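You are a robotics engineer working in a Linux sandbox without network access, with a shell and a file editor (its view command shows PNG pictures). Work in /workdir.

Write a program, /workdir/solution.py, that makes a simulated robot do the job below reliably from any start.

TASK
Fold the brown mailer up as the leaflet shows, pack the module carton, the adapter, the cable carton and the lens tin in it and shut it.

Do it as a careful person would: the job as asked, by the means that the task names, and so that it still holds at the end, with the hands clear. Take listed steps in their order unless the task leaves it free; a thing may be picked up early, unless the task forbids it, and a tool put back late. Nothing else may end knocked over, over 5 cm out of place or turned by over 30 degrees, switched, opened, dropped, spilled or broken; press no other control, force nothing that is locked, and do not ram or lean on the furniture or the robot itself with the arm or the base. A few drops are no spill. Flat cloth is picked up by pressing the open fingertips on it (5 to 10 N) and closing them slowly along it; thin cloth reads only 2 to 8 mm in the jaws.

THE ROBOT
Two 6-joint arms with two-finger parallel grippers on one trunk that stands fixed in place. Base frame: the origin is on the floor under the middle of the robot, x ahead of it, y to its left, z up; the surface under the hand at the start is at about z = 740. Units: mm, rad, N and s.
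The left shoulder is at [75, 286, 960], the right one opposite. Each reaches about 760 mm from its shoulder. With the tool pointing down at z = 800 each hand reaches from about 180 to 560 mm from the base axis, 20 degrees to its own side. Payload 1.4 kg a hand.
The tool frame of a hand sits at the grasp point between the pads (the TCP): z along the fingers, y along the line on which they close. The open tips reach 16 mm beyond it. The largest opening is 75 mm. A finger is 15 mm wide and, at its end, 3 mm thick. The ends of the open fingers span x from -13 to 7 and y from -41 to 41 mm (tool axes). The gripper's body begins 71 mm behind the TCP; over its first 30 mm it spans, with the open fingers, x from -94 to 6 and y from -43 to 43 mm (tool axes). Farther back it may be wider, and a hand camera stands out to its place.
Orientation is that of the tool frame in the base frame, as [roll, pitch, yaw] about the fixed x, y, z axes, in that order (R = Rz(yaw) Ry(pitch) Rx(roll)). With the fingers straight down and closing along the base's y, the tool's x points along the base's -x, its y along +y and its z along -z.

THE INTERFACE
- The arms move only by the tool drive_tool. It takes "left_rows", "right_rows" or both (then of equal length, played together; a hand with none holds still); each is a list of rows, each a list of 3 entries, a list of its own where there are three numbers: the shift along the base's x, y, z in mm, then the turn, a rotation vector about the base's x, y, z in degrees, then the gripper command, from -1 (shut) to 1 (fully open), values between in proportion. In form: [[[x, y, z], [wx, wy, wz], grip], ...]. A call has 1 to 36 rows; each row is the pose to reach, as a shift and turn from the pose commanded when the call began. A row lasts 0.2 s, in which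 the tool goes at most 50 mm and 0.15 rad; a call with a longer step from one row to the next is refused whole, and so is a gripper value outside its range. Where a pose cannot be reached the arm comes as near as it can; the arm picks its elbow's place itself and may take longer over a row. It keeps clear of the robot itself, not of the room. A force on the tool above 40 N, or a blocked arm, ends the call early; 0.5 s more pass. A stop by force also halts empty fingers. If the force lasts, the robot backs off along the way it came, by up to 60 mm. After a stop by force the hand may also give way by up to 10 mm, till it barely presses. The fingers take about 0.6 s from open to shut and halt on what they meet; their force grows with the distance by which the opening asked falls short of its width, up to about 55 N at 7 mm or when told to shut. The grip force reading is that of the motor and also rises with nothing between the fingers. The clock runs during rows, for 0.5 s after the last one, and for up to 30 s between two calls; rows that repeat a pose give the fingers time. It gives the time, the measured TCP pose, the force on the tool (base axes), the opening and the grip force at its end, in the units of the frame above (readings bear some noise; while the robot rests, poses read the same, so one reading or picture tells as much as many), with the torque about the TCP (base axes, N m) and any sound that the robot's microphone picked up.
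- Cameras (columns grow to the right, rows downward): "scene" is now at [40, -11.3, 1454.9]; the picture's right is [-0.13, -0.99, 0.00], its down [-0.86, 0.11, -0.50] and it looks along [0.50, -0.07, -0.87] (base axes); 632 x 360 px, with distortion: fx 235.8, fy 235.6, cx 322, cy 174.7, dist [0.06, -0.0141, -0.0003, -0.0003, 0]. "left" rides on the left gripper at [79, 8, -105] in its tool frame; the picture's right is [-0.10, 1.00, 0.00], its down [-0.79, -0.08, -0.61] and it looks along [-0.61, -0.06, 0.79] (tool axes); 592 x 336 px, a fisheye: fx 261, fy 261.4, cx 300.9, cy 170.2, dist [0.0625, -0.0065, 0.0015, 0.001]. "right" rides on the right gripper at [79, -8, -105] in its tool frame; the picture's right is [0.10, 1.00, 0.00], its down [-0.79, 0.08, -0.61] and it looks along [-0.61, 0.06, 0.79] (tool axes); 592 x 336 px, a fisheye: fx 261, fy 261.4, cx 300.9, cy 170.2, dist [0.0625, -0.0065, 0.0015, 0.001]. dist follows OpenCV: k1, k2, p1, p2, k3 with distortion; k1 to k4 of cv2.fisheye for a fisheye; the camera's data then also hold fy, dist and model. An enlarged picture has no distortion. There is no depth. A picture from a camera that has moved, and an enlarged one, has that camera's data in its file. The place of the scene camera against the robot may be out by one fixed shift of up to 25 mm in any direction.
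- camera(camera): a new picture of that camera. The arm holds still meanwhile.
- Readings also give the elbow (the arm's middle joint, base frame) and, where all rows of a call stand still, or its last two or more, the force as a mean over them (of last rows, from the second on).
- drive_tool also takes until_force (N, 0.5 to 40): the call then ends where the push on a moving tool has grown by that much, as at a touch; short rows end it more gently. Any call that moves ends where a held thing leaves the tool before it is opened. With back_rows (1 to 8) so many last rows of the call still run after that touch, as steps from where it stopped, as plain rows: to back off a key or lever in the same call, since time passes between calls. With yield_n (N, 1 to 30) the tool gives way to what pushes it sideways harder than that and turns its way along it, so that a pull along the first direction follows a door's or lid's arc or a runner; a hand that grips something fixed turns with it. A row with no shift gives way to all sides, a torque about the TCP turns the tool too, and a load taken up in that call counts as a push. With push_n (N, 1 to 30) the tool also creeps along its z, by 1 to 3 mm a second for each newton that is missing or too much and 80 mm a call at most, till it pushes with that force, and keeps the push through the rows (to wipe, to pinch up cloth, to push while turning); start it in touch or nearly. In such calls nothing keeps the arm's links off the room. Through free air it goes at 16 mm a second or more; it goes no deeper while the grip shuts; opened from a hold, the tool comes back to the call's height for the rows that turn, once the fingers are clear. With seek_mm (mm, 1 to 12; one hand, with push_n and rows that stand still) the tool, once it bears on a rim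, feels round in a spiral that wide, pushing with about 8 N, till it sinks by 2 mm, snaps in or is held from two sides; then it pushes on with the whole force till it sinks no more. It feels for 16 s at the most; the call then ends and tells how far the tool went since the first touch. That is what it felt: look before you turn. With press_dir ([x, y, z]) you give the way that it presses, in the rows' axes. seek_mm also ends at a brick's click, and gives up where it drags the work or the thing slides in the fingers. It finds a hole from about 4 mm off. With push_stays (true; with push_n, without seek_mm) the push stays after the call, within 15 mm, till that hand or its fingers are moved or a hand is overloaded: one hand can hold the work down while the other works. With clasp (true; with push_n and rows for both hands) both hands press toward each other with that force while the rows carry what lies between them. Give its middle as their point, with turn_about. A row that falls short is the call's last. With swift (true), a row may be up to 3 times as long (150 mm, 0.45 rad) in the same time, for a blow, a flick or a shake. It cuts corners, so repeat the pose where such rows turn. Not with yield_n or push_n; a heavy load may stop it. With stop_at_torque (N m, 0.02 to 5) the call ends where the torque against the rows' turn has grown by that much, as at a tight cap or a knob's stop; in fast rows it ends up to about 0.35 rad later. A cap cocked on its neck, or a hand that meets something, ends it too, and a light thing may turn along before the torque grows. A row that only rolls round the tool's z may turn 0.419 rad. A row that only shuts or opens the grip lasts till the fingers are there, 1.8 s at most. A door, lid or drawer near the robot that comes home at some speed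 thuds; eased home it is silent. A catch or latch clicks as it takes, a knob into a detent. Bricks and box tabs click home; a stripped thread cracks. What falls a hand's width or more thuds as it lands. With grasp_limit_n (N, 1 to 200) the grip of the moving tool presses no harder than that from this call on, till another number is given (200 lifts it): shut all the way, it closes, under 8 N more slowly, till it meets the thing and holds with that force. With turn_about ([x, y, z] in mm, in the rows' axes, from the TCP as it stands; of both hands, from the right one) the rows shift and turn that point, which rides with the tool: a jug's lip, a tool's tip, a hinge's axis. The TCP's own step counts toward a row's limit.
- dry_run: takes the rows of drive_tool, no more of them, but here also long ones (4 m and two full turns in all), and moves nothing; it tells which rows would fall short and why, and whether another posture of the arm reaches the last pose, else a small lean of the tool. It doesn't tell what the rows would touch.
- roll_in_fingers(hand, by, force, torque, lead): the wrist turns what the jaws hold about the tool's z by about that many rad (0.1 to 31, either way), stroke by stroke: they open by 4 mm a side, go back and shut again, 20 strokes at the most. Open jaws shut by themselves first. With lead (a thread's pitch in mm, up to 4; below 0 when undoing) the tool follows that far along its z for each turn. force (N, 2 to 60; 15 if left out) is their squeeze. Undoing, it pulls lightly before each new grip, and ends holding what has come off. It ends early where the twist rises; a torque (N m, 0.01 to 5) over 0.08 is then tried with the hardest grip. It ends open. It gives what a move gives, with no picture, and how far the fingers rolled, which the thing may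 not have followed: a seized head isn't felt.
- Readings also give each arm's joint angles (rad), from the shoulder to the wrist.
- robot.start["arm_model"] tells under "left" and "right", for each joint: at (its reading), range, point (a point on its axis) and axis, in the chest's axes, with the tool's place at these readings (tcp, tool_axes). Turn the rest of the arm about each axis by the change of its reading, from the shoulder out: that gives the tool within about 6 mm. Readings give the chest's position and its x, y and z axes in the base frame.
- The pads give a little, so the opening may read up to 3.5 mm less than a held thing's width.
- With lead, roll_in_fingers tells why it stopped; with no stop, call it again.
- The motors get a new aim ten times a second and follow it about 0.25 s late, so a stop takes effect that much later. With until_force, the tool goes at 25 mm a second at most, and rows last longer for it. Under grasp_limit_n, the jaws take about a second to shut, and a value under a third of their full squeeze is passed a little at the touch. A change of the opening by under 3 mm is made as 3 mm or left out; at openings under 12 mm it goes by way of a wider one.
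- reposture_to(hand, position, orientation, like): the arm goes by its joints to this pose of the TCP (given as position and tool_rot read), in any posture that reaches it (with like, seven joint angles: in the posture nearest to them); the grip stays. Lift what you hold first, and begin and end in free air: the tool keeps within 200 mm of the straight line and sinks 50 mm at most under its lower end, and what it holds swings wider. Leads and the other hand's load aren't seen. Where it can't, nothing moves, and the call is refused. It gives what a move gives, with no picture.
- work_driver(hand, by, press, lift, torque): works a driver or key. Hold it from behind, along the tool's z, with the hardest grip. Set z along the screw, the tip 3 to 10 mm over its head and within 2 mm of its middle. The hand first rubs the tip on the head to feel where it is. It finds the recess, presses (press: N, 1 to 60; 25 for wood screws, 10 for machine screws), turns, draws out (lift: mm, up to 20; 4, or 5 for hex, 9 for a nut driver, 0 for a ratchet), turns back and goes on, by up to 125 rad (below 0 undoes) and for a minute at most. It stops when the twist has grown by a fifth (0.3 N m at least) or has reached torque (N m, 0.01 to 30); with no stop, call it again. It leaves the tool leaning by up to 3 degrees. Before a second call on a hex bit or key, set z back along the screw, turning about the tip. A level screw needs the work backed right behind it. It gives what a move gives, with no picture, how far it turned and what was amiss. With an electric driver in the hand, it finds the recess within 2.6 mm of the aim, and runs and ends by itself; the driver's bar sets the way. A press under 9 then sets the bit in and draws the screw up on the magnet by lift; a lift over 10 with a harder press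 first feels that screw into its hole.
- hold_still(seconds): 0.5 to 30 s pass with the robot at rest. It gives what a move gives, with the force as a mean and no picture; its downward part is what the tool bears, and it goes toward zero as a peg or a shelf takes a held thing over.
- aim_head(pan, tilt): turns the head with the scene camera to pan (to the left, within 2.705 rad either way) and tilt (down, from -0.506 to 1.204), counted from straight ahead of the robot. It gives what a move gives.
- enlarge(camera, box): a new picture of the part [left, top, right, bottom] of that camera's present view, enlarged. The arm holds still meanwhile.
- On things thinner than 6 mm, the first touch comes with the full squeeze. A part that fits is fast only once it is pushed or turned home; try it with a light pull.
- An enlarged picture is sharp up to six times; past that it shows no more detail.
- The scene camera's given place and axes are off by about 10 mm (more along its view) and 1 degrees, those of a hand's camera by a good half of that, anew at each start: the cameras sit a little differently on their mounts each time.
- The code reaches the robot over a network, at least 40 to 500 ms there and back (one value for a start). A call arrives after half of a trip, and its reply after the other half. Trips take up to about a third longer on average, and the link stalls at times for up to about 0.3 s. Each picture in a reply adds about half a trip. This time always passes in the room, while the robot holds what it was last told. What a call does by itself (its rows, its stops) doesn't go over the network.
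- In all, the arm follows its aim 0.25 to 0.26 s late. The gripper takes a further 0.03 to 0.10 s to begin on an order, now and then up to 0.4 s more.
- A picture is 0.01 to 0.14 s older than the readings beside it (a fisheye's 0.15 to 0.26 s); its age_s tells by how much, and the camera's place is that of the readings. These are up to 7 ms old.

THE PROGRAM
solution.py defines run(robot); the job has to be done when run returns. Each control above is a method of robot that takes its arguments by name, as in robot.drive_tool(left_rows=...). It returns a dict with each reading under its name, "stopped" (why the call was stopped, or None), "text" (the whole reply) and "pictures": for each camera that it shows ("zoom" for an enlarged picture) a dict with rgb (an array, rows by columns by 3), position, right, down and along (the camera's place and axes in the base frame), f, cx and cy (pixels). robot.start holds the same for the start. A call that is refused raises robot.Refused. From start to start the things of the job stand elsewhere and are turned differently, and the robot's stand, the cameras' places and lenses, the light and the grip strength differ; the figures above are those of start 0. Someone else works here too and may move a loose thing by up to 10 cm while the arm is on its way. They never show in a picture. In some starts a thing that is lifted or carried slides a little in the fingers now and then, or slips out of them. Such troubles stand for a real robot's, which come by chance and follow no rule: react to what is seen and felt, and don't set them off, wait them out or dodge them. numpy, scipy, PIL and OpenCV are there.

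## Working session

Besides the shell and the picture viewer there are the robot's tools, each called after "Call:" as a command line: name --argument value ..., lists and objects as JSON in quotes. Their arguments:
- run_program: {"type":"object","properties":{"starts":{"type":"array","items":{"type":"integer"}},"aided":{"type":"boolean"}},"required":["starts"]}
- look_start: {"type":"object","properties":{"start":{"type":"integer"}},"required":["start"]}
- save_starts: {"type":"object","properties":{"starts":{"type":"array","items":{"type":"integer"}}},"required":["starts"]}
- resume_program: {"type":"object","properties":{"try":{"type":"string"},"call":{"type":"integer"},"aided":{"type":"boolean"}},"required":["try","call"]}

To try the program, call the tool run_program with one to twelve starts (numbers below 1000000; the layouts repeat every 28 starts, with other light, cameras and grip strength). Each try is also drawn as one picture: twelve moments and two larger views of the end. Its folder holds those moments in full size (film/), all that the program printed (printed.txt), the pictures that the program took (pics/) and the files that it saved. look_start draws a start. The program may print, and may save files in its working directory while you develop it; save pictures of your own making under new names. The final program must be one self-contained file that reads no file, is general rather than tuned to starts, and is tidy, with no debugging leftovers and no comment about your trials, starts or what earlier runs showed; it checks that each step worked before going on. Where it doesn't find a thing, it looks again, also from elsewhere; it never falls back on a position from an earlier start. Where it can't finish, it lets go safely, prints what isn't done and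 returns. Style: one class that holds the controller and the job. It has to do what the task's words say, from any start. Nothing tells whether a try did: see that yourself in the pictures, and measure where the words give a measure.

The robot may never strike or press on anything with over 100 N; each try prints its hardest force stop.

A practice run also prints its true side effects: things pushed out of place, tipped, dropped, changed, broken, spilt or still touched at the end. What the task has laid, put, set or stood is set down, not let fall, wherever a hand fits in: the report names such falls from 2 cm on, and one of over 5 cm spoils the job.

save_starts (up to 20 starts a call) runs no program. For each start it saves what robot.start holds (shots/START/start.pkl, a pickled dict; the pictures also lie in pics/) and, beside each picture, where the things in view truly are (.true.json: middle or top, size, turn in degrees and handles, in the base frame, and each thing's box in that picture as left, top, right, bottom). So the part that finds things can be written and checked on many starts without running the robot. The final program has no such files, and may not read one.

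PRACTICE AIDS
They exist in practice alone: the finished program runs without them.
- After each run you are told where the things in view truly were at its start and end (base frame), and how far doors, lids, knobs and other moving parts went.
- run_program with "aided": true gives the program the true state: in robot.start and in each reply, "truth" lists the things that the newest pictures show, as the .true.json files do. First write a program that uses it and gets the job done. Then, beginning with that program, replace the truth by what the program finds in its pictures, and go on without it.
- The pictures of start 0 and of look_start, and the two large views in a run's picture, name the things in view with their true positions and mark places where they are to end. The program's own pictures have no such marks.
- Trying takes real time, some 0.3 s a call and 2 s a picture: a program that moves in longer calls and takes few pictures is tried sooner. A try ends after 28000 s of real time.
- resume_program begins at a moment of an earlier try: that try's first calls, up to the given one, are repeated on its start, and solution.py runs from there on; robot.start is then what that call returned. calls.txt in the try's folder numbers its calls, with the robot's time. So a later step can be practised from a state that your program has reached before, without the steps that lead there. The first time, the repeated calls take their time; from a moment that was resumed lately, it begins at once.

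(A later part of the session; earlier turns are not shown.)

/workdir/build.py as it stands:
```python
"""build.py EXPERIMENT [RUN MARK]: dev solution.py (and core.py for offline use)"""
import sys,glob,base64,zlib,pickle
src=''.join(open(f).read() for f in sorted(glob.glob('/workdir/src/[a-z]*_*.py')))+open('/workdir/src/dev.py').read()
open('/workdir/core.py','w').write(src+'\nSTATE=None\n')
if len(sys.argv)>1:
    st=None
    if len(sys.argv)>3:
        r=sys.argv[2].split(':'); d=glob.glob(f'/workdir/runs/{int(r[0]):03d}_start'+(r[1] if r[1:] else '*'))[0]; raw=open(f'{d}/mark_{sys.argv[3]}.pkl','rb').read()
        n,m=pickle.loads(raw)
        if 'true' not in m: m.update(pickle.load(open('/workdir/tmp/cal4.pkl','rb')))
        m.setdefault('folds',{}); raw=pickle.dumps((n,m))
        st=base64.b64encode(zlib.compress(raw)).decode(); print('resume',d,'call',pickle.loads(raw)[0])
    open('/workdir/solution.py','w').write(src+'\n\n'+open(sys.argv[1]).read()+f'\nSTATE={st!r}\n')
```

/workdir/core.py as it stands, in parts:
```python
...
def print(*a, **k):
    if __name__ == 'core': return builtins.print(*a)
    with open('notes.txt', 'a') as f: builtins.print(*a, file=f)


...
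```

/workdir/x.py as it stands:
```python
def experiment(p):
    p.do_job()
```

```bash
cd /workdir && python3 build.py x.py && cat > n.sh <<'E'
#!/bin/bash
# n.sh RUN START [FROM_CALL]: notes
f=$(ls -d /workdir/runs/$(printf %03d $1)_start$2)/notes.txt
grep -v '^    \|Traceback' $f | grep -v 'spot .* None 0.[89]' | grep -v '^  File' | awk -v n=${3:-0} '{ if (match($0,/^\[[0-9]+\]/)) k=substr($0,2,RLENGTH-2)+0; if (k>=n) print }' | sed 's/, /,/g; s/\.0\b//g; s/  */ /g' | cut -c1-${W:-170}
E
chmod +x n.sh
```

```text
(no output)
```

Call:
run_program --starts '[1,21,4]' --aided true

```text
start 1: the program ran to its end; ended at 204 s after 105 calls; force stops 0; side effects: none; picture: runs/057_start1/film.png
truly, at the start (base frame, mm): brown mailer middle [480.0, -51.0, 741.0], turned 58.0 degrees; module carton middle [521.0, 236.0, 752.0], turned -141.0 degrees; brown mailer inside top [476.0, -49.0, 743.0], turned 58.0 degrees; adapter middle [720.0, 74.0, 749.0], turned 66.0 degrees; cable carton middle [653.0, -279.0, 748.0], turned 140.0 degrees; lens tin middle [410.0, -397.0, 750.0], turned -25.0 degrees; brown mailer lid middle [336.0, 39.0, 741.0], turned to -0.0 degrees (shut 90.0, open 0.0); brown mailer tuck flap middle [268.0, 82.0, 741.0], turned to -0.0 degrees (shut 90.0, open 0.0); brown mailer left inner wall middle [378.0, -213.0, 741.0], turned to 0.0 degrees (shut 90.0, open 0.0); brown mailer left wall top middle [395.0, -186.0, 741.0], turned to 0.0 degrees (shut 90.0, open 0.0); brown mailer right lid wing middle [393.0, 131.0, 741.0], turned to 0.0 degrees (shut 90.0, open 0.0); brown mailer left outer wall middle [412.0, -159.0, 741.0], turned to -0.0 degrees (shut 90.0, open 0.0); brown mailer back wall middle [407.0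, -6.0, 741.0], turned to -0.0 degrees (shut 90.0, open 0.0); brown mailer left back ear middle [345.0, -108.0, 741.0], turned to 0.0 degrees (shut 90.0, open 0.0); brown mailer left lid wing middle [278.0, -52.0, 741.0], turned to 0.0 degrees (shut 90.0, open 0.0); brown mailer right back ear middle [472.0, 95.0, 741.0], turned to 0.0 degrees (shut 90.0, open 0.0)
truly, at the end (base frame, mm): brown mailer middle [480.0, -51.0, 741.0], turned 58.0 degrees; module carton middle [514.0, 325.0, 752.0], turned -87.0 degrees; brown mailer inside top [476.0, -49.0, 743.0], turned 58.0 degrees; adapter middle [720.0, 74.0, 749.0], turned 66.0 degrees; cable carton middle [503.0, -409.0, 748.0], turned 76.0 degrees; lens tin middle [410.0, -397.0, 750.0], turned -25.0 degrees; power lead middle [455.0, 407.0, 742.0]; power lead middle [455.0, 502.0, 742.0]; brown mailer left inner wall middle [378.0, -213.0, 741.0], turned to 0.0 degrees (shut 90.0, open 0.0); brown mailer left wall top middle [395.0, -186.0, 741.0], turned to 0.0 degrees (shut 90.0, open 0.0); brown mailer left outer wall middle [412.0, -159.0, 741.0], turned to -0.0 degrees (shut 90.0, open 0.0); brown mailer left back ear middle [345.0, -108.0, 741.0], turned to 0.0 degrees (shut 90.0, open 0.0); brown mailer right lid wing middle [393.0, 131.0, 741.0], turned to 0.0 degrees (shut 90.0, open 0.0); brown mailer left front ear middle [487.0, -197.0, 741.0], turned to -0.0 degrees (shut 90.0, open 0.0); power plug middle [569.0, 383.0, 746.0], turned -90.0 degrees; power plug middle [569.0, 432.0, 746.0], turned -90.0 degrees
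truly, parts that move: brown mailer lid turns from 90 (shut) to 0 (open) degrees: -0 at the start, -0 to -0 on the way, -0 at the end; brown mailer tuck flap turns from 90 (shut) to 0 (open) degrees: -0 at the start, -0 to -0 on the way, -0 at the end; brown mailer left inner wall turns from 90 (shut) to 0 (open) degrees: 0 at the start, 0 to 0 on the way, 0 at the end; brown mailer left wall top turns from 90 (shut) to 0 (open) degrees: 0 at the start, 0 to 0 on the way, 0 at the end; brown mailer right lid wing turns from 90 (shut) to 0 (open) degrees: 0 at the start, 0 to 0 on the way, 0 at the end; brown mailer left outer wall turns from 90 (shut) to 0 (open) degrees: -0 at the start, -0 to -0 on the way, -0 at the end; brown mailer back wall turns from 90 (shut) to 0 (open) degrees: -0 at the start, -0 to -0 on the way, -0 at the end; brown mailer left back ear turns from 90 (shut) to 0 (open) degrees: 0 at the start, 0 to 0 on the way, 0 at the end
105 do_job place_blank push_blank clear <run_path>.Trouble: there is no room to fold the mailer
real time 157 cpu 29

start 21: the program ran to its end; ended at 387 s after 203 calls; force stops 0; side effects: none; picture: runs/057_start21/film.png
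truly, at the start (base frame, mm): brown mailer middle [389.0, -119.0, 741.0], turned -108.0 degrees; module carton middle [498.0, 149.0, 752.0], turned -65.0 degrees; brown mailer inside top [393.0, -120.0, 743.0], turned -108.0 degrees; adapter middle [727.0, 163.0, 749.0], turned 147.0 degrees; cable carton middle [517.0, -385.0, 748.0], turned -88.0 degrees; lens tin middle [450.0, -445.0, 750.0], turned -79.0 degrees; power lead middle [405.0, 452.0, 742.0]; power lead middle [405.0, 357.0, 742.0]; brown mailer right outer wall middle [351.0, -240.0, 741.0], turned to -0.0 degrees (shut 90.0, open 0.0); power plug middle [519.0, 428.0, 746.0], turned -90.0 degrees; power plug middle [519.0, 477.0, 746.0], turned -90.0 degrees; brown mailer right wall top middle [341.0, -271.0, 741.0], turned to 0.0 degrees (shut 90.0, open 0.0); brown mailer right front ear middle [273.0, -208.0, 741.0], turned to -0.0 degrees (shut 90.0, open 0.0); power plug middle [519.0, 382.0, 746.0], turned -90.0 degrees; power plug middle [519.0, 525.0, 746.0], turned -90.0 degrees; brown mailer right inner wall middle [331.0, -301.0, 741.0], turned to 0.0 degrees (shut 90.0, open 0.0)
truly, at the end (base frame, mm): brown mailer middle [423.0, 13.0, 742.0], turned -88.0 degrees; module carton middle [581.0, 311.0, 752.0], turned -89.0 degrees; brown mailer inside top [427.0, 13.0, 743.0], turned -88.0 degrees; adapter middle [618.0, 220.0, 749.0], turned 170.0 degrees; cable carton middle [517.0, -385.0, 748.0], turned -88.0 degrees; lens tin middle [450.0, -445.0, 750.0], turned -79.0 degrees; power lead middle [405.0, 357.0, 742.0]; power lead middle [405.0, 452.0, 742.0]; brown mailer left inner wall middle [417.0, 205.0, 742.0], turned to -0.0 degrees (shut 90.0, open 0.0); power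 plug middle [519.0, 382.0, 746.0], turned -90.0 degrees; power plug middle [519.0, 428.0, 746.0], turned -90.0 degrees; power plug middle [519.0, 333.0, 746.0], turned -90.0 degrees; power plug middle [519.0, 477.0, 746.0], turned -90.0 degrees; brown mailer right inner wall middle [429.0, -178.0, 742.0], turned to -0.0 degrees (shut 90.0, open 0.0); brown mailer left wall top middle [418.0, 173.0, 742.0], turned to -0.0 degrees (shut 90.0, open 0.0); brown mailer left front ear middle [335.0, 130.0, 742.0], turned to 0.0 degrees (shut 90.0, open 0.0)
truly, parts that move: brown mailer right outer wall turns from 90 (shut) to 0 (open) degrees: -0 at the start, -0 to 0.2 on the way, 0.2 at the end; brown mailer right wall top turns from 90 (shut) to 0 (open) degrees: 0 at the start, 0 to 0 on the way, -0 at the end; brown mailer right front ear turns from 90 (shut) to 0 (open) degrees: -0 at the start, -0 to 0.1 on the way, 0.1 at the end; brown mailer right inner wall turns from 90 (shut) to 0 (open) degrees: 0 at the start, 0 to 0 on the way, -0 at the end; brown mailer right back ear turns from 90 (shut) to 0 (open) degrees: 0 at the start, 0 to 0.1 on the way, 0.1 at the end; brown mailer left front ear turns from 90 (shut) to 0 (open) degrees: -0 at the start, -0 to -0 on the way, 0 at the end; brown mailer left inner wall turns from 90 (shut) to 0 (open) degrees: 0 at the start, 0 to 0 on the way, -0 at the end; brown mailer left wall top turns from 90 (shut) to 0 (open) degrees: 0 at the start, 0 to 0 on the way, -0 at the end
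203 do_job fold_tray attempt <run_path>.Trouble: the front wall would not fold
real time 300 cpu 41

start 4: the program ran to its end; ended at 831 s after 360 calls; force stops 1, the hardest at 40 N; side effects: none; picture: runs/057_start4/film.png
truly, at the start (base frame, mm): brown mailer middle [469.0, -13.0, 741.0], turned -95.0 degrees; module carton middle [560.0, 412.0, 752.0], turned -91.0 degrees; brown mailer inside top [473.0, -14.0, 743.0], turned -95.0 degrees; adapter middle [460.0, 298.0, 749.0], turned -128.0 degrees; cable carton middle [516.0, -383.0, 748.0], turned 75.0 degrees; lens tin middle [606.0, -279.0, 750.0], turned -121.0 degrees; brown mailer left front ear middle [395.0, 113.0, 741.0], turned to -0.0 degrees (shut 90.0, open 0.0); brown mailer left inner wall middle [486.0, 177.0, 741.0], turned to 0.0 degrees (shut 90.0, open 0.0); brown mailer left wall top middle [483.0, 146.0, 741.0], turned to 0.0 degrees (shut 90.0, open 0.0); brown mailer left outer wall middle [480.0, 114.0, 741.0], turned to -0.0 degrees (shut 90.0, open 0.0); brown mailer front wall middle [384.0, -6.0, 741.0], turned to 0.0 degrees (shut 90.0, open 0.0); brown mailer left back ear middle [563.0, 98.0, 741.0], turned to 0.0 degrees (shut 90.0, open 0.0); brown mailer back wall middle [554.0, -21.0, 741.0], turned to -0.0 degrees (shut 90.0, open 0.0); brown mailer right front ear middle [374.0, -125.0, 741.0], turned to -0.0 degrees (shut 90.0, open 0.0); brown mailer left lid wing middle [648.0, 79.0, 741.0], turned to 0.0 degrees (shut 90.0, open 0.0); brown mailer right inner wall middle [451.0, -204.0, 741.0], turned to 0.0 degrees (shut 90.0, open 0.0)
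truly, at the end (base frame, mm): brown mailer middle [417.0, -4.0, 741.0], turned -83.0 degrees; module carton middle [560.0, 412.0, 752.0], turned -91.0 degrees; brown mailer inside top [421.0, -4.0, 743.0], turned -83.0 degrees; adapter middle [464.0, 336.0, 749.0], turned -85.0 degrees; cable carton middle [516.0, -383.0, 748.0], turned 75.0 degrees; lens tin middle [606.0, -279.0, 750.0], turned -121.0 degrees; power lead middle [455.0, 507.0, 742.0]; brown mailer right inner wall middle [439.0, -194.0, 742.0], turned to -0.0 degrees (shut 90.0, open 0.0); brown mailer right lid wing middle [491.0, -104.0, 855.0], turned to -1.4 degrees (shut 90.0, open 0.0); power lead middle [455.0, 602.0, 742.0]; brown mailer right wall top middle [435.0, -163.0, 742.0], turned to -0.0 degrees (shut 90.0, open 0.0); brown mailer right front ear middle [396.0, -104.0, 770.0], turned to 85.4 degrees (shut 90.0, open 0.0); brown mailer left lid wing middle [466.0, 111.0, 855.0], turned to -0.3 degrees (shut 90.0, open 0.0); brown mailer right outer wall middle [432.0, -131.0, 742.0], turned to 0.1 degrees (shut 90.0, open 0.0); brown mailer left wall top middle [405.0, 91.0, 800.0], turned to 87.5 degrees (shut 90.0, open 0.0); brown mailer left outer wall middle [405.0, 94.0, 771.0], turned to 89.5 degrees (shut 90.0, open 0.0)
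truly, parts that move: brown mailer left front ear turns from 90 (shut) to 0 (open) degrees: -0 at the start, -18.1 to 147.7 on the way, 89.5 at the end; brown mailer left inner wall turns from 90 (shut) to 0 (open) degrees: 0 at the start, -2.1 to 109 on the way, 91.8 at the end; brown mailer left wall top turns from 90 (shut) to 0 (open) degrees: 0 at the start, 0 to 116.3 on the way, 87.5 at the end; brown mailer left outer wall turns from 90 (shut) to 0 (open) degrees: -0 at the start, -0 to 90.5 on the way, 89.5 at the end; brown mailer front wall turns from 90 (shut) to 0 (open) degrees: 0 at the start, 0 to 142.9 on the way, 88.5 at the end; brown mailer left back ear turns from 90 (shut) to 0 (open) degrees: 0 at the start, -27.8 to 156.4 on the way, 89.5 at the end; brown mailer back wall turns from 90 (shut) to 0 (open) degrees: -0 at the start, -0 to 147.8 on the way, 87.8 at the end; brown mailer right front ear turns from 90 (shut) to 0 (open) degrees: -0 at the start, -18.1 to 149.8 on the way, 85.4 at the end
360 do_job fold_tray attempt <run_path>.Trouble: the right side wall would not fold
real time 611 cpu 80
```

```bash
cd /workdir && echo == 1; ./n.sh 57 1 29; echo == 21; ./n.sh 57 21 29
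```

```text
== 1
[38] spot module carton left 0.95 [525,229] 38.67
[42] holds 41 42 21.9
[43] holds 41 42 21.7
[43] move module carton to [520,320] 2.59
[49] holds 41 42 22
[54] spot adapter left 0.6 [726,64] 67.67
[57] spot cable carton right 0.9 [654.33,-285] 139.33
[61] holds 36.8 38 23.2
[62] holds 36.8 38 23.3
[62] move cable carton to [505,-415] -14.58
[65] holds 36.8 38 22.6
[77] spot adapter left 0.6 [725,64] 69
[87] spot adapter left 0.6 [726.67,64.33] 68.33
[97] spot adapter left 0.6 [724.33,65.33] 69
<run_path>.Trouble: there is no room to fold the mailer

== 21
[38] spot module carton left 0.96 [491,144.33] -64.67
[42] holds 40.9 42 20.4
[43] holds 40.9 42 20.7
[43] move module carton to [580,305] 0.79
[46] holds 40.9 42 19.9
[51] spot adapter left 0.86 [721,154.33] -31.33
[58] holds 57.3 58 21.9
[59] holds 57.3 58 21.4
[59] move adapter to [610,215] -8.6
[63] holds 57.3 58 22.2
[77] push 151+24j 180: box[415,35,742] -93 t0 | r at[-31,94,-2] err[-3,2,0] F[5,-2,3]
[82] inspect 974 moved [406.01,30.55] -93.25 
[82] from [432.76,-139.6,-107.95] meant [36.97,168.79,11.2] got [29.16,166.97,14.7]
[89] push -151-136j 25: box[421,14,742] -88 t0 | l at[-120,-84,-2] err[6,-3,0] F[-1,-2,2]
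[94] inspect 1029 [413.09,8.86] -88.35 
[94] from [461.92,27.37,-93.25] meant [6.69,-17.09,3.4] got [7.15,-16.9,4.9]
MARK placed call 101 clock 151.9
[126] calibration 32 0.88 [1.79,-1.13,0.25] [0.24,0.92,-2.73] [412.63,9.36] -88.66
[126] calibration 32 0.88 [1.81,-1.13,0.25] [0.24,0.93,-2.73] [412.65,9.31] -88.66
MARK ready call 127 clock 199.4
[133] edge: box[421,13,742] -88 t0 | r at[68,-93,8] err[0,3,2] F[2,-8,5]
[134] 8 r=151: | r at[61,-74,39] err[-7,20,11] F[1,-1,-1]
[136] up: | r at[67,51,148] err[-1,8,1] F[4,-6,-2]
the front wall: the right hand has missed the card
[146] inspect 792 [411.94,9.43] -88.79 F=5/-0 B=1/0
[152] edge: box[422,13,742] -88 t0 | r at[68,-93,6] err[0,3,0] F[3,-5,2]
[153] 8 r=160: | r at[66,-84,34] err[-2,10,5] F[0,-1,-2]
[155] up: | r at[67,50,148] err[-1,6,1] F[4,-7,-2]
the front wall: the right hand has missed the card
[165] inspect 791 [412.75,9.21] -88.66 F=5/1 B=1/0
[171] edge: box[423,13,742] -88 t0 | r at[68,-94,7] err[0,2,2] F[4,-4,3]
[172] 8 r=151: | r at[60,-75,38] err[-8,20,9] F[0,1,-2]
[174] up: | r at[69,50,147] err[1,6,0] F[5,-9,-2]
the front wall: the right hand has missed the card
[184] inspect 780 [412.82,9.22] -88.54 F=5/1 B=1/0
[190] edge: | r at[67,-93,8] err[-1,3,2] F[0,-2,2]
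[191] 8 r=151: | r at[61,-74,38] err[-7,20,10] F[-1,1,-1]
[193] up: | r at[68,51,146] err[0,8,0] F[6,-10,-2]
the front wall: the right hand has missed the card
[203] inspect 779 [413.12,9.13] -88.41 F=4/1 B=1/0
<run_path>.Trouble: the front wall would not fold
```

```bash
cd /workdir && ./n.sh 57 4 29
```

```text
[39] push -136+52j 60: box[437,-46,742] -85 t0 | l at[-124,48,-2] err[-3,-1,-1] F[-1,5,2]
[44] inspect 997 [447.07,-45.96] -84.77 
[44] from [533.95,-18.57,-95.2] meant [-35.03,-19.91,10.2] got [-31.12,-22.29,10.43]
[47] push 151+24j 40: box[427,-10,742] -86 t0 | r at[118,55,-2] err[0,-2,-1] F[2,5,2]
[52] inspect 1013 [436.44,-10.15] -86.29 
[52] from [502.84,-40.85,-84.77] meant [-16.37,33,-3.52] got [-10.52,34.33,-1.52]
[56] push 207+0j 25: box[418,-4,742] -91 t0 | r at[203,30,-2] err[1,-2,-1] F[1,5,2]
[61] inspect 1035 [427.38,-3.2] -91.89 
[61] from [492.32,-6.53,-86.29] meant [-8.16,3.68,-4.59] got [-8.97,1.48,-5.59]
[70] spot adapter left 0.89 [470.67,296.67] 52.33
[74] holds 39.3 40 24
[75] holds 39.3 40 23.5
[75] move adapter to [475,335] 4.71
[82] holds 39.3 40 23.7
MARK placed call 92 clock 143
[117] calibration 32 1.03 [-2.96,-1,-0.44] [-2.08,-0.13,3.91] [426.81,-3.07] -91.69
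[117] calibration 32 1.04 [-2.95,-1,-0.45] [-2.08,-0.13,3.91] [426.8,-3.06] -91.69
MARK ready call 118 clock 193.8
[124] edge: box[417,-3,742] -92 t0 | r at[66,-94,3] err[-2,2,-3] F[-2,-1,-2]
[125] 8 r=168: B=8 F=2 box[418,-3,750] -92 t9 | r at[67,-92,30] err[-1,2,1] F[-1,-3,-2]
[127] up: B=75 F=4 box[460,-5,796] -91 t75 | r at[69,39,153] err[1,-5,7] F[4,-8,-1]
[134] upright: F=89 box[417,-3,741] -92 t0 | r at[67,-58,34] err[-1,-2,1] F[1,-1,2]
[146] pressed 149 10.4: B=35 F=143 lfe=-18 rfe=-18 box[420,-4,741] -90 t0
[151] inspect 1006 [429.92,-3.83] -90.82 F=84/85 B=34/35
MARK the_front_wall call 151 clock 276.8
[156] hook: F=85 lfe=-6 box[420,-4,742] -90 t1 | r at[57,231,79] err[1,2,0] F[2,-6,1]
[162] pressed 150 9.9: B=148 F=85 L=2 lbe=-28 lfe=-6 rbe=-28 box[419,-4,741] -91 t0
[167] inspect 1176 [428.46,-3.81] -90.69 F=84/85 B=88/148
MARK the_back_wall call 167 clock 328.2
[174] back ear: B=77 F=85 lbe=-12 lfe=-6 rbe=90 rfe=-6
[178] front ear: B=77 F=76 lbe=-12 lfe=-6 rbe=90 rfe=86 box[420,-4,741] -91 t0
[183] inspect 1231 moved [429.22,-3.82] -90.69 F=76/76 B=79/77 rbe=89/90 rfe=87/86
MARK the_right_ears call 183 clock 378.8
[190] back ear: B=76 F=76 lbe=90 lfe=-6 rbe=90 rfe=86
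[194] front ear: B=76 F=76 lbe=90 lfe=84 rbe=90 rfe=86
[199] inspect 1173 [429.19,-3.82] -90.69 F=76/76 B=78/76 lbe=90/90 lfe=86/84
MARK the_left_ears call 199 clock 433
[209] squared: B=88 F=85 lfe=84 rbe=90 rfe=86
[213] start r=64: B=88 F=85 lI=16 lT=37 lfe=84 rbe=90 rfe=86
[217] creased: B=88 F=85 lI=4 lT=65 lfe=84 rbe=90 rfe=86
[222] carried: B=88 F=85 lI=2 lT=56 lfe=84 rbe=90 rfe=86 box[420,-4,741] -90 t0
[226] cage 47 49.3: lI=4 lO=83 lT=70 lfe=88 | l at[-85,-26,62] err[-1,1,-1] F[-2,-2,-2]
[237] STOP stopped in row 4 (right hand): the force on the tool passed its limit at 40 N (the reading
[237] SOUND heard: click,click
the left side wall: a move was cut short: stopped in row 4 (right hand): the force on the tool passed its limit at 40 N (the readings are from after the stop); the comman
[246] inspect 873 moved [428.39,-3.54] -90.54 lO=88/90 lT=12/80 lI=-0/99 F=87/88 B=90/88
[254] cage 47 48.3: F=88 lI=99 lO=90 lT=80 box[419,-3,741] -91 t0 | l at[-82,-25,64] err[2,1,2] F[-1,-1,-2]
[263] cage 2 12.7: lI=96 lT=84 box[419,-6,741] -91 t0 | l at[-94,-28,3] err[2,-2,2] F[-2,-1,7]
[266] seat: lI=92 lT=87 box[419,-5,741] -91 t0 | l at[-91,2,60] err[2,12,0] F[-3,-2,10]
[272] inspect 1063 moved [435.08,-8.78] -86.31 lO=90/90 lT=88/87 lI=92/92 F=88/88 B=87/88
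MARK the_left_side_wall call 272 clock 604.5
[279] start r=100.9: B=88 F=88 lI=92 lO=90 lT=87 lbe=90 lfe=90 rbe=90 rfe=86 box[426,-9,741] -86 t0
[283] creased: B=88 F=88 L=-1 lI=92 lO=90 lT=87 lbe=90 lfe=90 rfe=86 box[426,-9,741] -87 t0
the right side wall: the right hand has missed the card
[294] inspect 1076 [432.71,-7.18] -85.54 rO=0/0 rT=2/-0 rI=0/-0 F=88/88 B=88/88
[301] start r=100.5: B=88 F=88 lI=92 lO=90 lT=87 lbe=90 lfe=90 rbe=90 rfe=86 box[424,-7,741] -86 t0
[305] creased: B=88 F=88 lI=92 lO=90 lT=87 lbe=90 lfe=90 rfe=86 box[424,-8,741] -86 t0
the right side wall: the right hand has missed the card
[316] inspect 1064 [430.09,-6.13] -85.04 rO=0/0 rT=2/-0 rI=-2/-0 F=88/88 B=88/88
[323] start r=99.4: B=88 F=88 lI=92 lO=90 lT=87 lbe=90 lfe=90 rbe=90 rfe=85 box[421,-6,741] -85 t0
[327] creased: B=88 F=88 lI=92 lO=90 lT=87 lbe=90 lfe=90 rfe=85 box[421,-7,741] -85 t0
the right side wall: the right hand has missed the card
[338] inspect 1056 [426.68,-4.35] -83.79 rO=2/0 rT=-2/-0 rI=0/-0 F=88/88 B=88/88
[345] start r=99.1: B=88 F=88 lI=92 lO=90 lT=88 lbe=90 lfe=90 rbe=89 rfe=85 box[418,-5,741] -84 t0
[349] creased: B=88 F=88 lI=92 lO=90 lT=88 lbe=90 lfe=90 rfe=85
the right side wall: the right hand has missed the card
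[360] inspect 1037 [425.8,-3.96] -83.24 rO=0/0 rT=1/-0 rI=0/-0 F=88/88 B=88/88
<run_path>.Trouble: the right side wall would not fold
```

```bash
cd /workdir && cat > lg.py <<'E'
import pickle,sys,glob,numpy as np
np.set_printoptions(precision=1,suppress=True,linewidth=200)
def load(r,s): return {n:(name,k,rep) for n,name,k,rep in pickle.load(open(f'/workdir/runs/{int(r):03d}_start{s}/log.pkl','rb'))}
if __name__=='__main__':
    L=load(*sys.argv[1:3])
    for n in range(int(sys.argv[3]),int(sys.argv[4])+1):
        name,k,r=L[n]
        print(n,name[:5],{a[0]:len(b) for a,b in k.items() if 'rows' in a},*[f"| {h[0]} {np.array(r[h+'_position'])} F{np.array(r[h+'_force'])} g{r[h+'_finger_gap']}" for h in('left','right') if h+'_position' in r])
E
python3 lg.py 57 4 232 242; python3 -c "
from lg import *
L=load(57,4); print(L[237][2]['text'].split('\n')[-3:], L[237][2]['stopped']); print(L[237][1]); print(L[238][1])"
```

```text
232 drive {'l': 3, 'r': 3} | l [393.9  91.4 760. ] F[0.4 0.6 4.3] g27.0 | r [404.8 -36.  752.4] F[-1.1 -2.6 15.4] g0.0
233 drive {'l': 4} | l [394.6  95.1 759.2] F[-0.5  0.6  0.3] g19.6 | r [409.6 -31.2 756.4] F[0.9 0.2 0. ] g0.0
234 drive {'l': 3, 'r': 3} | l [394.8  95.6 758.7] F[ 2.2 -1.5  0.9] g19.6 | r [405.5 -36.  752.3] F[-3.1 -2.  16.2] g0.0
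235 drive {'l': 4} | l [395.2  98.5 758.7] F[-1.3 -0.9  2.4] g12.0 | r [410.2 -30.7 756.6] F[ 1.   0.3 -0.3] g0.0
236 drive {'l': 3, 'r': 3} | l [395.2  98.8 758.6] F[ 2.3 -0.4  0.1] g11.8 | r [405.  -34.1 752.3] F[-3.5 -2.6 18.1] g0.0
237 drive {'l': 4} | l [394.2  98.4 766.3] F[ 2.4 -1.7  0.3] g13.3 | r [409.  -30.7 756.2] F[ 0.6  0.5 -0.2] g0.0
238 drive {'l': 3} | l [394.1  98.3 766.2] F[-1.1  0.4 -0.5] g13.3 | r [408.1 -31.8 755.6] F[ 0.5 -0.6  0.6] g0.0
239 drive {'l': 3} | l [393.9  98.4 766. ] F[-0.3 -0.1  0. ] g27.3 | r [408.  -31.8 755.6] F[ 0.  -0.6  0.5] g0.0
240 drive {'l': 5} | l [376.1  89.5 823.8] F[-0.6  0.6 -2.7] g27.3 | r [408.  -31.8 755.6] F[ 0.7 -0.3  0.1] g0.0
241 drive {'r': 3} | l [376.   89.5 824.3] F[ 0.4 -0.3 -0.5] g27.3 | r [407.8 -31.8 755.6] F[0.7 0.5 0.7] g0.0
242 drive {'r': 3} | l [375.9  89.5 824.4] F[ 0.1  0.6 -1.5] g27.3 | r [408.9 -28.  758.2] F[-0.2  0.4  0.2] g13.9
['heard: click, click', 'stops so far: 1, the hardest at 40 N', 'stopped in row 4 (right hand): the force on the tool passed its limit at 40 N (the readings are from after the stop); the commanded pose is now the measured one'] stopped in row 4 (right hand): the force on the tool passed its limit at 40 N (the readings are from after the stop); the commanded pose is now the measured one
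{'left_rows': [[[0.22258721464868358, -3.418773237556678, 3.7134762371570105], [2.2567579721063535, -0.18051295180758337, 0.030699930964441565], -0.6578947368421053], [[1.0260555473508362, -3.33394750525035, 7.279343836646035], [3.9962601468164642, -0.35838197599997806, -0.06184473582758697], -0.6578947368421053], [[2.3403007336279984, -3.5116207713727334, 12.270383799690535], [5.657149526659674, -0.7018459255592734, -0.1503224228626133], -0.6578947368421053], [[2.3403634143027716, -3.5117489276765923, 12.27038765693817], [5.657151445331564, -0.701810028723287, -0.15030676961632045], -0.6578947368421053]]}
{'left_rows': [[[-0.2092091756054515, 0.13792089876514524, -0.05106338352425155], [0.028842324966843833, 0.04429966670356597, -0.004505687830210022], -0.6578947368421053], [[-0.20920778074673763, 0.1379201185915946, -0.051064491883494156], [0.028842302388661804, 0.044299546282757396, -0.004505761182632019], -0.6578947368421053], [[-0.20920778073207202, 0.1379201185790606, -0.051064491869510675], [0.028842302395342155, 0.044299546290765685, -0.004505761180023719], -0.6578947368421053]]}
```

View /workdir/runs/057_start4/film.png

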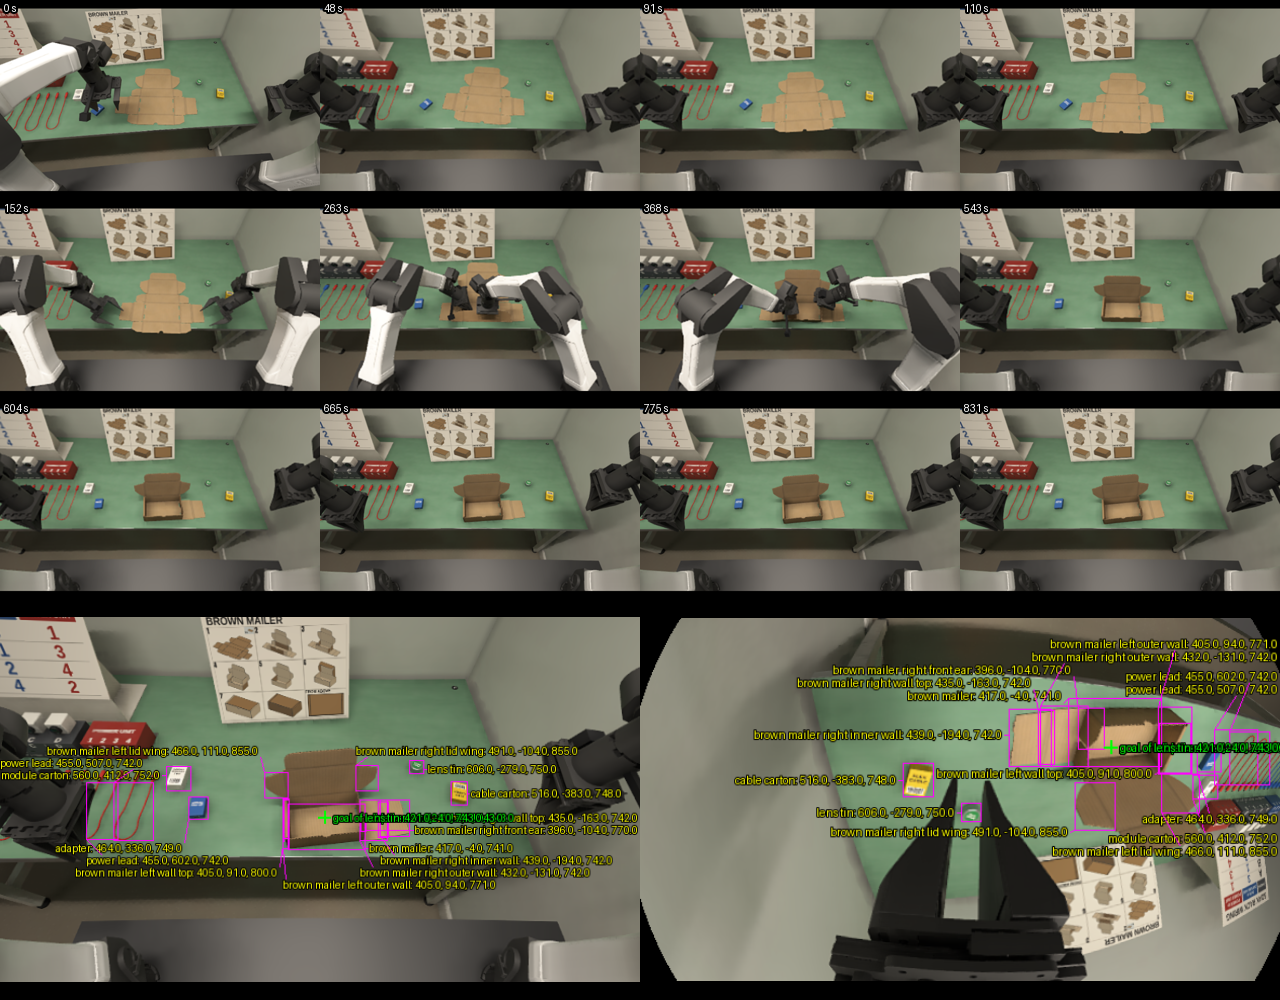

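```bash
cd /workdir && python3 lg.py 57 4 273 281; python3 lg.py 57 4 209 214; python3 -c "
from lg import *
L=load(57,4)
for n in range(222,240): print(n,str(L[n][2]['stopped'])[:150])" | grep -v None
```

```text
273 drive {'l': 17} | l [414.2  21.8 816.4] F[-1.8  1.6 -0.6] g0.0 | r [ 291.2 -360.2 1030.2] F[-0.7  1.6 -1.1] g0.0
274 drive {'l': 3} | l [410.9  24.1 758.7] F[-0.1  0.8  2.6] g0.0 | r [ 291.2 -360.1 1030.3] F[-0.5  1.1 -0.9] g0.0
275 drive {'l': 7} | l [408.7  28.  750.6] F[-0.7  0.1 17.4] g0.0 | r [ 291.2 -360.1 1030.3] F[ 0.   1.  -1.3] g0.0
276 drive {'r': 10} | l [408.3  27.8 750.4] F[-1.4  1.1 17.2] g0.0 | r [ 468.5 -211.8  885.9] F[-9.9 -2.3 -0.3] g0.0
277 drive {'r': 4} | l [408.2  27.6 750.4] F[-1.1  1.4 17. ] g0.0 | r [ 462.2 -206.6  816.4] F[ 1.5 -1.1  1.3] g0.0
278 drive {'r': 12} | l [408.2  27.6 750.4] F[-0.9  0.  16.6] g0.0 | r [ 461.4 -156.1  807.3] F[ 1.9 -0.8  0. ] g0.0
279 drive {'r': 12} | l [408.   27.6 750.2] F[-3.1  3.2 17. ] g0.0 | r [ 462.5 -146.5  854.5] F[ 4.7 -0.4 -1.4] g0.0
280 drive {'r': 21} | l [408.1  27.5 750.3] F[-2.7  3.1 17.4] g0.0 | r [450.1 -99.1 845.3] F[-6.1 -4.9  0. ] g0.0
281 hold_ {} | l [408.1  27.5 750.3] F[-3.8  2.3 17.8] g0.0 | r [450.1 -99.1 845.6] F[-2.2 -1.6  0.3] g0.0
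209 drive {'l': 4} | l [518.9 196.3 806.7] F[-13.2  -2.5   1.5] g0.0 | r [404.6 -35.8 752.7] F[-1.8 -3.2 17.8] g0.0
210 drive {'l': 9} | l [392.5 237.  835. ] F[ 3.9 -0.1 -1. ] g0.0 | r [404.8 -35.9 752.8] F[-0.9 -2.8 17.7] g0.0
211 drive {'l': 4} | l [392.  231.6 768.3] F[1.1 0.5 1.8] g0.0 | r [404.8 -35.9 752.7] F[-0.3 -1.7 17.2] g0.0
212 drive {'l': 12} | l [392.3 219.5 757.2] F[-2.5  7.6  0.9] g0.0 | r [404.7 -35.9 752.7] F[-2.1 -1.3 17.7] g0.0
213 drive {'l': 12} | l [392.1 196.9 807.7] F[-2.5  5.   1.4] g0.0 | r [404.7 -35.9 752.7] F[-1.6 -2.4 17.3] g0.0
214 drive {'l': 21} | l [387.5 135.8 793.8] F[-1.   1.5  1.2] g0.0 | r [404.7 -35.9 752.7] F[-1.2 -1.6 17.6] g0.0
231 stopped in row 4 (left hand): the held thing left the tool; the commanded pose is now the measured one
233 stopped in row 4 (left hand): the held thing left the tool; the commanded pose is now the measured one
235 stopped in row 4 (left hand): the held thing left the tool; the commanded pose is now the measured one
237 stopped in row 4 (right hand): the force on the tool passed its limit at 40 N (the readings are from after the stop); the commanded pose is now the me
```

```bash
cd /workdir && python3 lg.py 57 4 243 270 | grep -v 'camer\|enlar' | sed 's/| l [^|]*//' ; python3 -c "
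from lg import *
L=load(57,4)
for n in range(243,272): 
  t=L[n][2]['text'].split('\n')[-1]
  if 'pan' not in t and 'pics' not in t: print(n,t[:170])" | grep -v 'stops so far' | head -20
```

```text
243 drive {'r': 5} | r [373.1 -54.2 800.6] F[ 3.7  1.8 -1.4] g14.0
244 drive {'l': 17, 'r': 17} | r [ 237.4 -402.7  973.9] F[ 0.5  0.2 -0.6] g14.0
247 drive {'r': 17} | r [404.2 -37.4 816.5] F[-3.3 -3.3  1.8] g0.0
248 drive {'r': 3} | r [401.4 -35.9 759. ] F[-2.2 -2.2  2.2] g0.0
249 drive {'r': 7} | r [400.  -38.2 753.1] F[-2.5 -2.1 20.8] g0.0
250 drive {'l': 11} | r [400.4 -39.1 752.8] F[-2.9 -1.4 20.1] g0.0
251 drive {'l': 6} | r [400.3 -39.1 752.8] F[-3.2 -2.  20. ] g0.0
252 drive {'l': 8} | r [400.3 -39.  752.8] F[-2.8 -1.2 19.8] g0.0
253 drive {'l': 8} | r [400.3 -38.9 752.8] F[-2.4 -1.7 19.6] g0.0
254 drive {'l': 6} | r [400.3 -38.9 752.8] F[-3.  -1.2 20. ] g0.0
255 drive {'l': 4} | r [400.3 -38.9 752.8] F[-3.2 -2.5 21.1] g0.0
256 drive {'l': 6} | r [400.3 -38.8 752.8] F[-2.2 -2.8 20.7] g0.0
257 drive {'l': 4} | r [400.3 -38.8 752.8] F[-2.3 -1.6 19.9] g0.0
258 drive {'l': 4} | r [400.3 -38.8 752.7] F[-1.6 -1.5 19.4] g0.0
259 drive {'l': 4} | r [400.3 -38.7 752.7] F[-1.5 -1.6 20.4] g0.0
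260 drive {'l': 4} | r [400.3 -38.7 752.7] F[-3.2 -1.7 20.8] g0.0
261 drive {'l': 4} | r [400.3 -38.6 752.7] F[-2.8 -1.9 20.7] g0.0
262 drive {'l': 4} | r [400.7 -38.4 754.5] F[-2.5 -2.7 20.6] g0.0
263 drive {'l': 5} | r [403.3 -35.3 756.6] F[-0.3  0.4 -0.2] g0.0
264 drive {'l': 10} | r [403.2 -35.3 756.5] F[ 0.3 -0.2  0.3] g0.0
265 drive {'l': 2} | r [403.2 -35.4 756.5] F[0.6 0.3 0.7] g0.0
266 drive {'l': 8} | r [403.2 -35.5 756.5] F[0.4 0.2 0.6] g0.0
267 drive {'l': 7} | r [403.1 -35.5 756.4] F[-0.2  0.4  0.7] g0.0
268 drive {'l': 4} | r [402.4 -35.7 756. ] F[-1.  -1.9  1.2] g0.0
269 drive {'r': 11} | r [461.9   5.8 878.3] F[-2.4  0.1 -2.2] g0.0
270 drive {'l': 17, 'r': 17} | r [ 290.5 -359.5 1029.4] F[-2.1  1.4 -3.5] g0.0
245 taken
246 2.63 times; it has an f, cx and cy of its own
271 taken
```

```bash
cd /workdir && python3 -c "
from lg import *
L=load(57,4)
for n in (262,263): print(L[n][2]['stopped']); print([l for l in L[n][2]['text'].split('\n') if not any(w in l for w in ('joint','chest','elbow','tool_rot','moment'))])
print(L[262][1])
"; python3 lg.py 57 4 260 264; python3 - <<'E'
import glob,pickle,collections,re
c=collections.Counter()
for f in glob.glob('/workdir/runs/*/log.pkl'):
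    try:
        for n,name,k,r in pickle.load(open(f,'rb')):
            for l in r['text'].split('\n'):
                if 'commanded' in l or 'gave' in l or 'give' in l: c[re.sub(r'[-\d.]+','#',l)[:230]]+=1
    except Exception as e: pass
for k,v in c.most_common(12): print(v,k)
E
```

```text
None
['clock: 585.2', 'left_position: [389.5, 96.9, 769.9]', 'left_force: [-3.1, 5.3, 0.4]', 'left_finger_gap: 9.7', 'left_gripper_force: 52.0', 'right_position: [400.7, -38.4, 754.5]', 'right_force: [-2.5, -2.7, 20.6]', 'right_finger_gap: 0.0', 'right_gripper_force: 40.5', 'head pan, tilt: [0.002, 1.0]', 'stops so far: 1, the hardest at 40 N']
None
['clock: 587.5', 'left_position: [389.4, 96.5, 758.8]', 'left_force: [-0.9, 1.6, 6.9]', 'left_finger_gap: 12.7', 'left_gripper_force: 0.2', 'right_position: [403.3, -35.3, 756.6]', 'right_force: [-0.3, 0.4, -0.2]', 'right_finger_gap: 0.0', 'right_gripper_force: 0.0', 'head pan, tilt: [0.002, 1.0]', 'stops so far: 1, the hardest at 40 N']
{'left_rows': [[[0.21477128300085724, -3.4071244646828944, 3.685910746024888], [2.2583509604882797, -0.17226119599154172, 0.029840271145779355], -0.6578947368421053], [[1.0259119706272486, -3.3283673814836163, 7.275457625625904], [3.9962084488842424, -0.34818402660301656, -0.06266483941968426], -0.6578947368421053], [[2.3350454378617087, -3.5041715350533025, 12.259735816098214], [5.657697390303295, -0.6860060123996058, -0.15129226593790673], -0.6578947368421053], [[2.3351078258640996, -3.504299931849644, 12.259739340097099], [5.657699181904257, -0.6859701996194448, -0.15127666719983152], -0.6578947368421053]]}
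260 drive {'l': 4} | l [387.9  95.5 758.8] F[ 0.5 -1.   0.4] g18.8 | r [400.3 -38.7 752.7] F[-3.2 -1.7 20.8] g0.0
261 drive {'l': 4} | l [388.4  98.5 758.7] F[ 2.  -1.3  0.2] g13.0 | r [400.3 -38.6 752.7] F[-2.8 -1.9 20.7] g0.0
262 drive {'l': 4} | l [389.5  96.9 769.9] F[-3.1  5.3  0.4] g9.7 | r [400.7 -38.4 754.5] F[-2.5 -2.7 20.6] g0.0
263 drive {'l': 5} | l [389.4  96.5 758.8] F[-0.9  1.6  6.9] g12.7 | r [403.3 -35.3 756.6] F[-0.3  0.4 -0.2] g0.0
264 drive {'l': 10} | l [390.4 100.7 835. ] F[ 1.  -0.4 -1.1] g22.5 | r [403.2 -35.3 756.5] F[ 0.3 -0.2  0.3] g0.0
10 stopped in row # (right hand): the held thing left the tool; the commanded pose is now the measured one
8 stopped in row # (left hand): the held thing left the tool; the commanded pose is now the measured one
2 stopped in row # (right hand): the force on the tool passed its limit at # N (the readings are from after the stop); the commanded pose is now the measured one
1 stopped in row # (left hand): the force on the tool passed its limit at # N (the readings are from after the stop); the commanded pose is now the measured one
```

```bash
cd /workdir && python3 - <<'E'
from lg import *
for r,a,b in [(43,160,180),(45,203,225),(57,227,237),(57,255,266)]:
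    L=load(r,4); h='left' if r!=45 else 'right'; print('run',r)
    for n in range(a,b+1):
        if n not in L or L[n][0]!='drive_tool' or h+'_rows' not in L[n][1]: continue
        rep=L[n][2]; g=(L[n][1][h+'_rows'][-1][2]+1)*38
        if g<40: print(' ',n,f"cmd {g:.0f} gap {rep[h+'_finger_gap']} f {rep[h+'_gripper_force']:.0f} z {rep[h+'_position'][2]:.0f}",'STOP' if rep['stopped'] else '','click' if 'click' in rep['text'] else '', end=';')
    print()
E
```

```text
run 43
  165 cmd 38 gap 35.8 f 1 z 772  ;  166 cmd 36 gap 35.7 f 1 z 758  ;  167 cmd 27 gap 27.6 f 8 z 758  ;  168 cmd 19 gap 18.3 f 6 z 759 STOP ;  169 cmd 19 gap 18.2 f 5 z 758  ;  170 cmd 13 gap 13.4 f 5 z 759  ;  171 cmd 13 gap 13.2 f 3 z 762  ;  172 cmd 13 gap 13.3 f 4 z 761  click;  173 cmd 23 gap 22.1 f 0 z 835  ;  174 cmd 0 gap 0.0 f 38 z 833  ;  175 cmd 0 gap 0.0 f 38 z 814  ;  176 cmd 0 gap 0.0 f 38 z 840  ;  177 cmd 0 gap 0.0 f 39 z 916  ;  178 cmd 0 gap 0.0 f 39 z 861  ;
run 45
  205 cmd 38 gap 35.0 f 2 z 769  ;  206 cmd 36 gap 34.4 f 2 z 760 STOP ;  207 cmd 36 gap 34.6 f 2 z 759  ;  208 cmd 27 gap 27.0 f 0 z 760 STOP ;  209 cmd 27 gap 26.7 f 0 z 760  ;  210 cmd 19 gap 18.6 f 6 z 760 STOP ;  211 cmd 19 gap 18.5 f 6 z 760  ;  212 cmd 13 gap 12.7 f 4 z 760 STOP ;  213 cmd 13 gap 12.5 f 2 z 760  ;  214 cmd 13 gap 12.7 f 5 z 764  ;  215 cmd 13 gap 13.0 f 6 z 762  click;  216 cmd 23 gap 22.7 f 0 z 838  ;  217 cmd 0 gap 0.0 f 37 z 835  ;  218 cmd 0 gap 0.0 f 36 z 815  ;  219 cmd 0 gap 0.0 f 37 z 839  ;  220 cmd 0 gap 0.0 f 37 z 916  ;  221 cmd 0 gap 0.0 f 37 z 862  ;  224 cmd 0 gap 0.0 f 37 z 977  ;
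run 57
  229 cmd 38 gap 35.8 f 0 z 772  ;  230 cmd 36 gap 35.8 f 1 z 762  ;  231 cmd 27 gap 26.7 f 1 z 761 STOP ;  232 cmd 27 gap 27.0 f 2 z 760  ;  233 cmd 19 gap 19.6 f 0 z 759 STOP ;  234 cmd 19 gap 19.6 f 0 z 759  ;  235 cmd 13 gap 12.0 f 5 z 759 STOP ;  236 cmd 13 gap 11.8 f 4 z 759  ;  237 cmd 13 gap 13.3 f 1 z 766 STOP click;
run 57
  257 cmd 38 gap 39.3 f 0 z 764  ;  258 cmd 36 gap 36.3 f 0 z 758  ;  259 cmd 27 gap 26.7 f 2 z 759  ;  260 cmd 19 gap 18.8 f 0 z 759  ;  261 cmd 13 gap 13.0 f 0 z 759  ;  262 cmd 13 gap 9.7 f 52 z 770  ;  263 cmd 13 gap 12.7 f 0 z 759  ;  264 cmd 23 gap 22.5 f 0 z 835  ;  265 cmd 0 gap 0.0 f 40 z 834  ;  266 cmd 0 gap 0.0 f 40 z 814  ;
```

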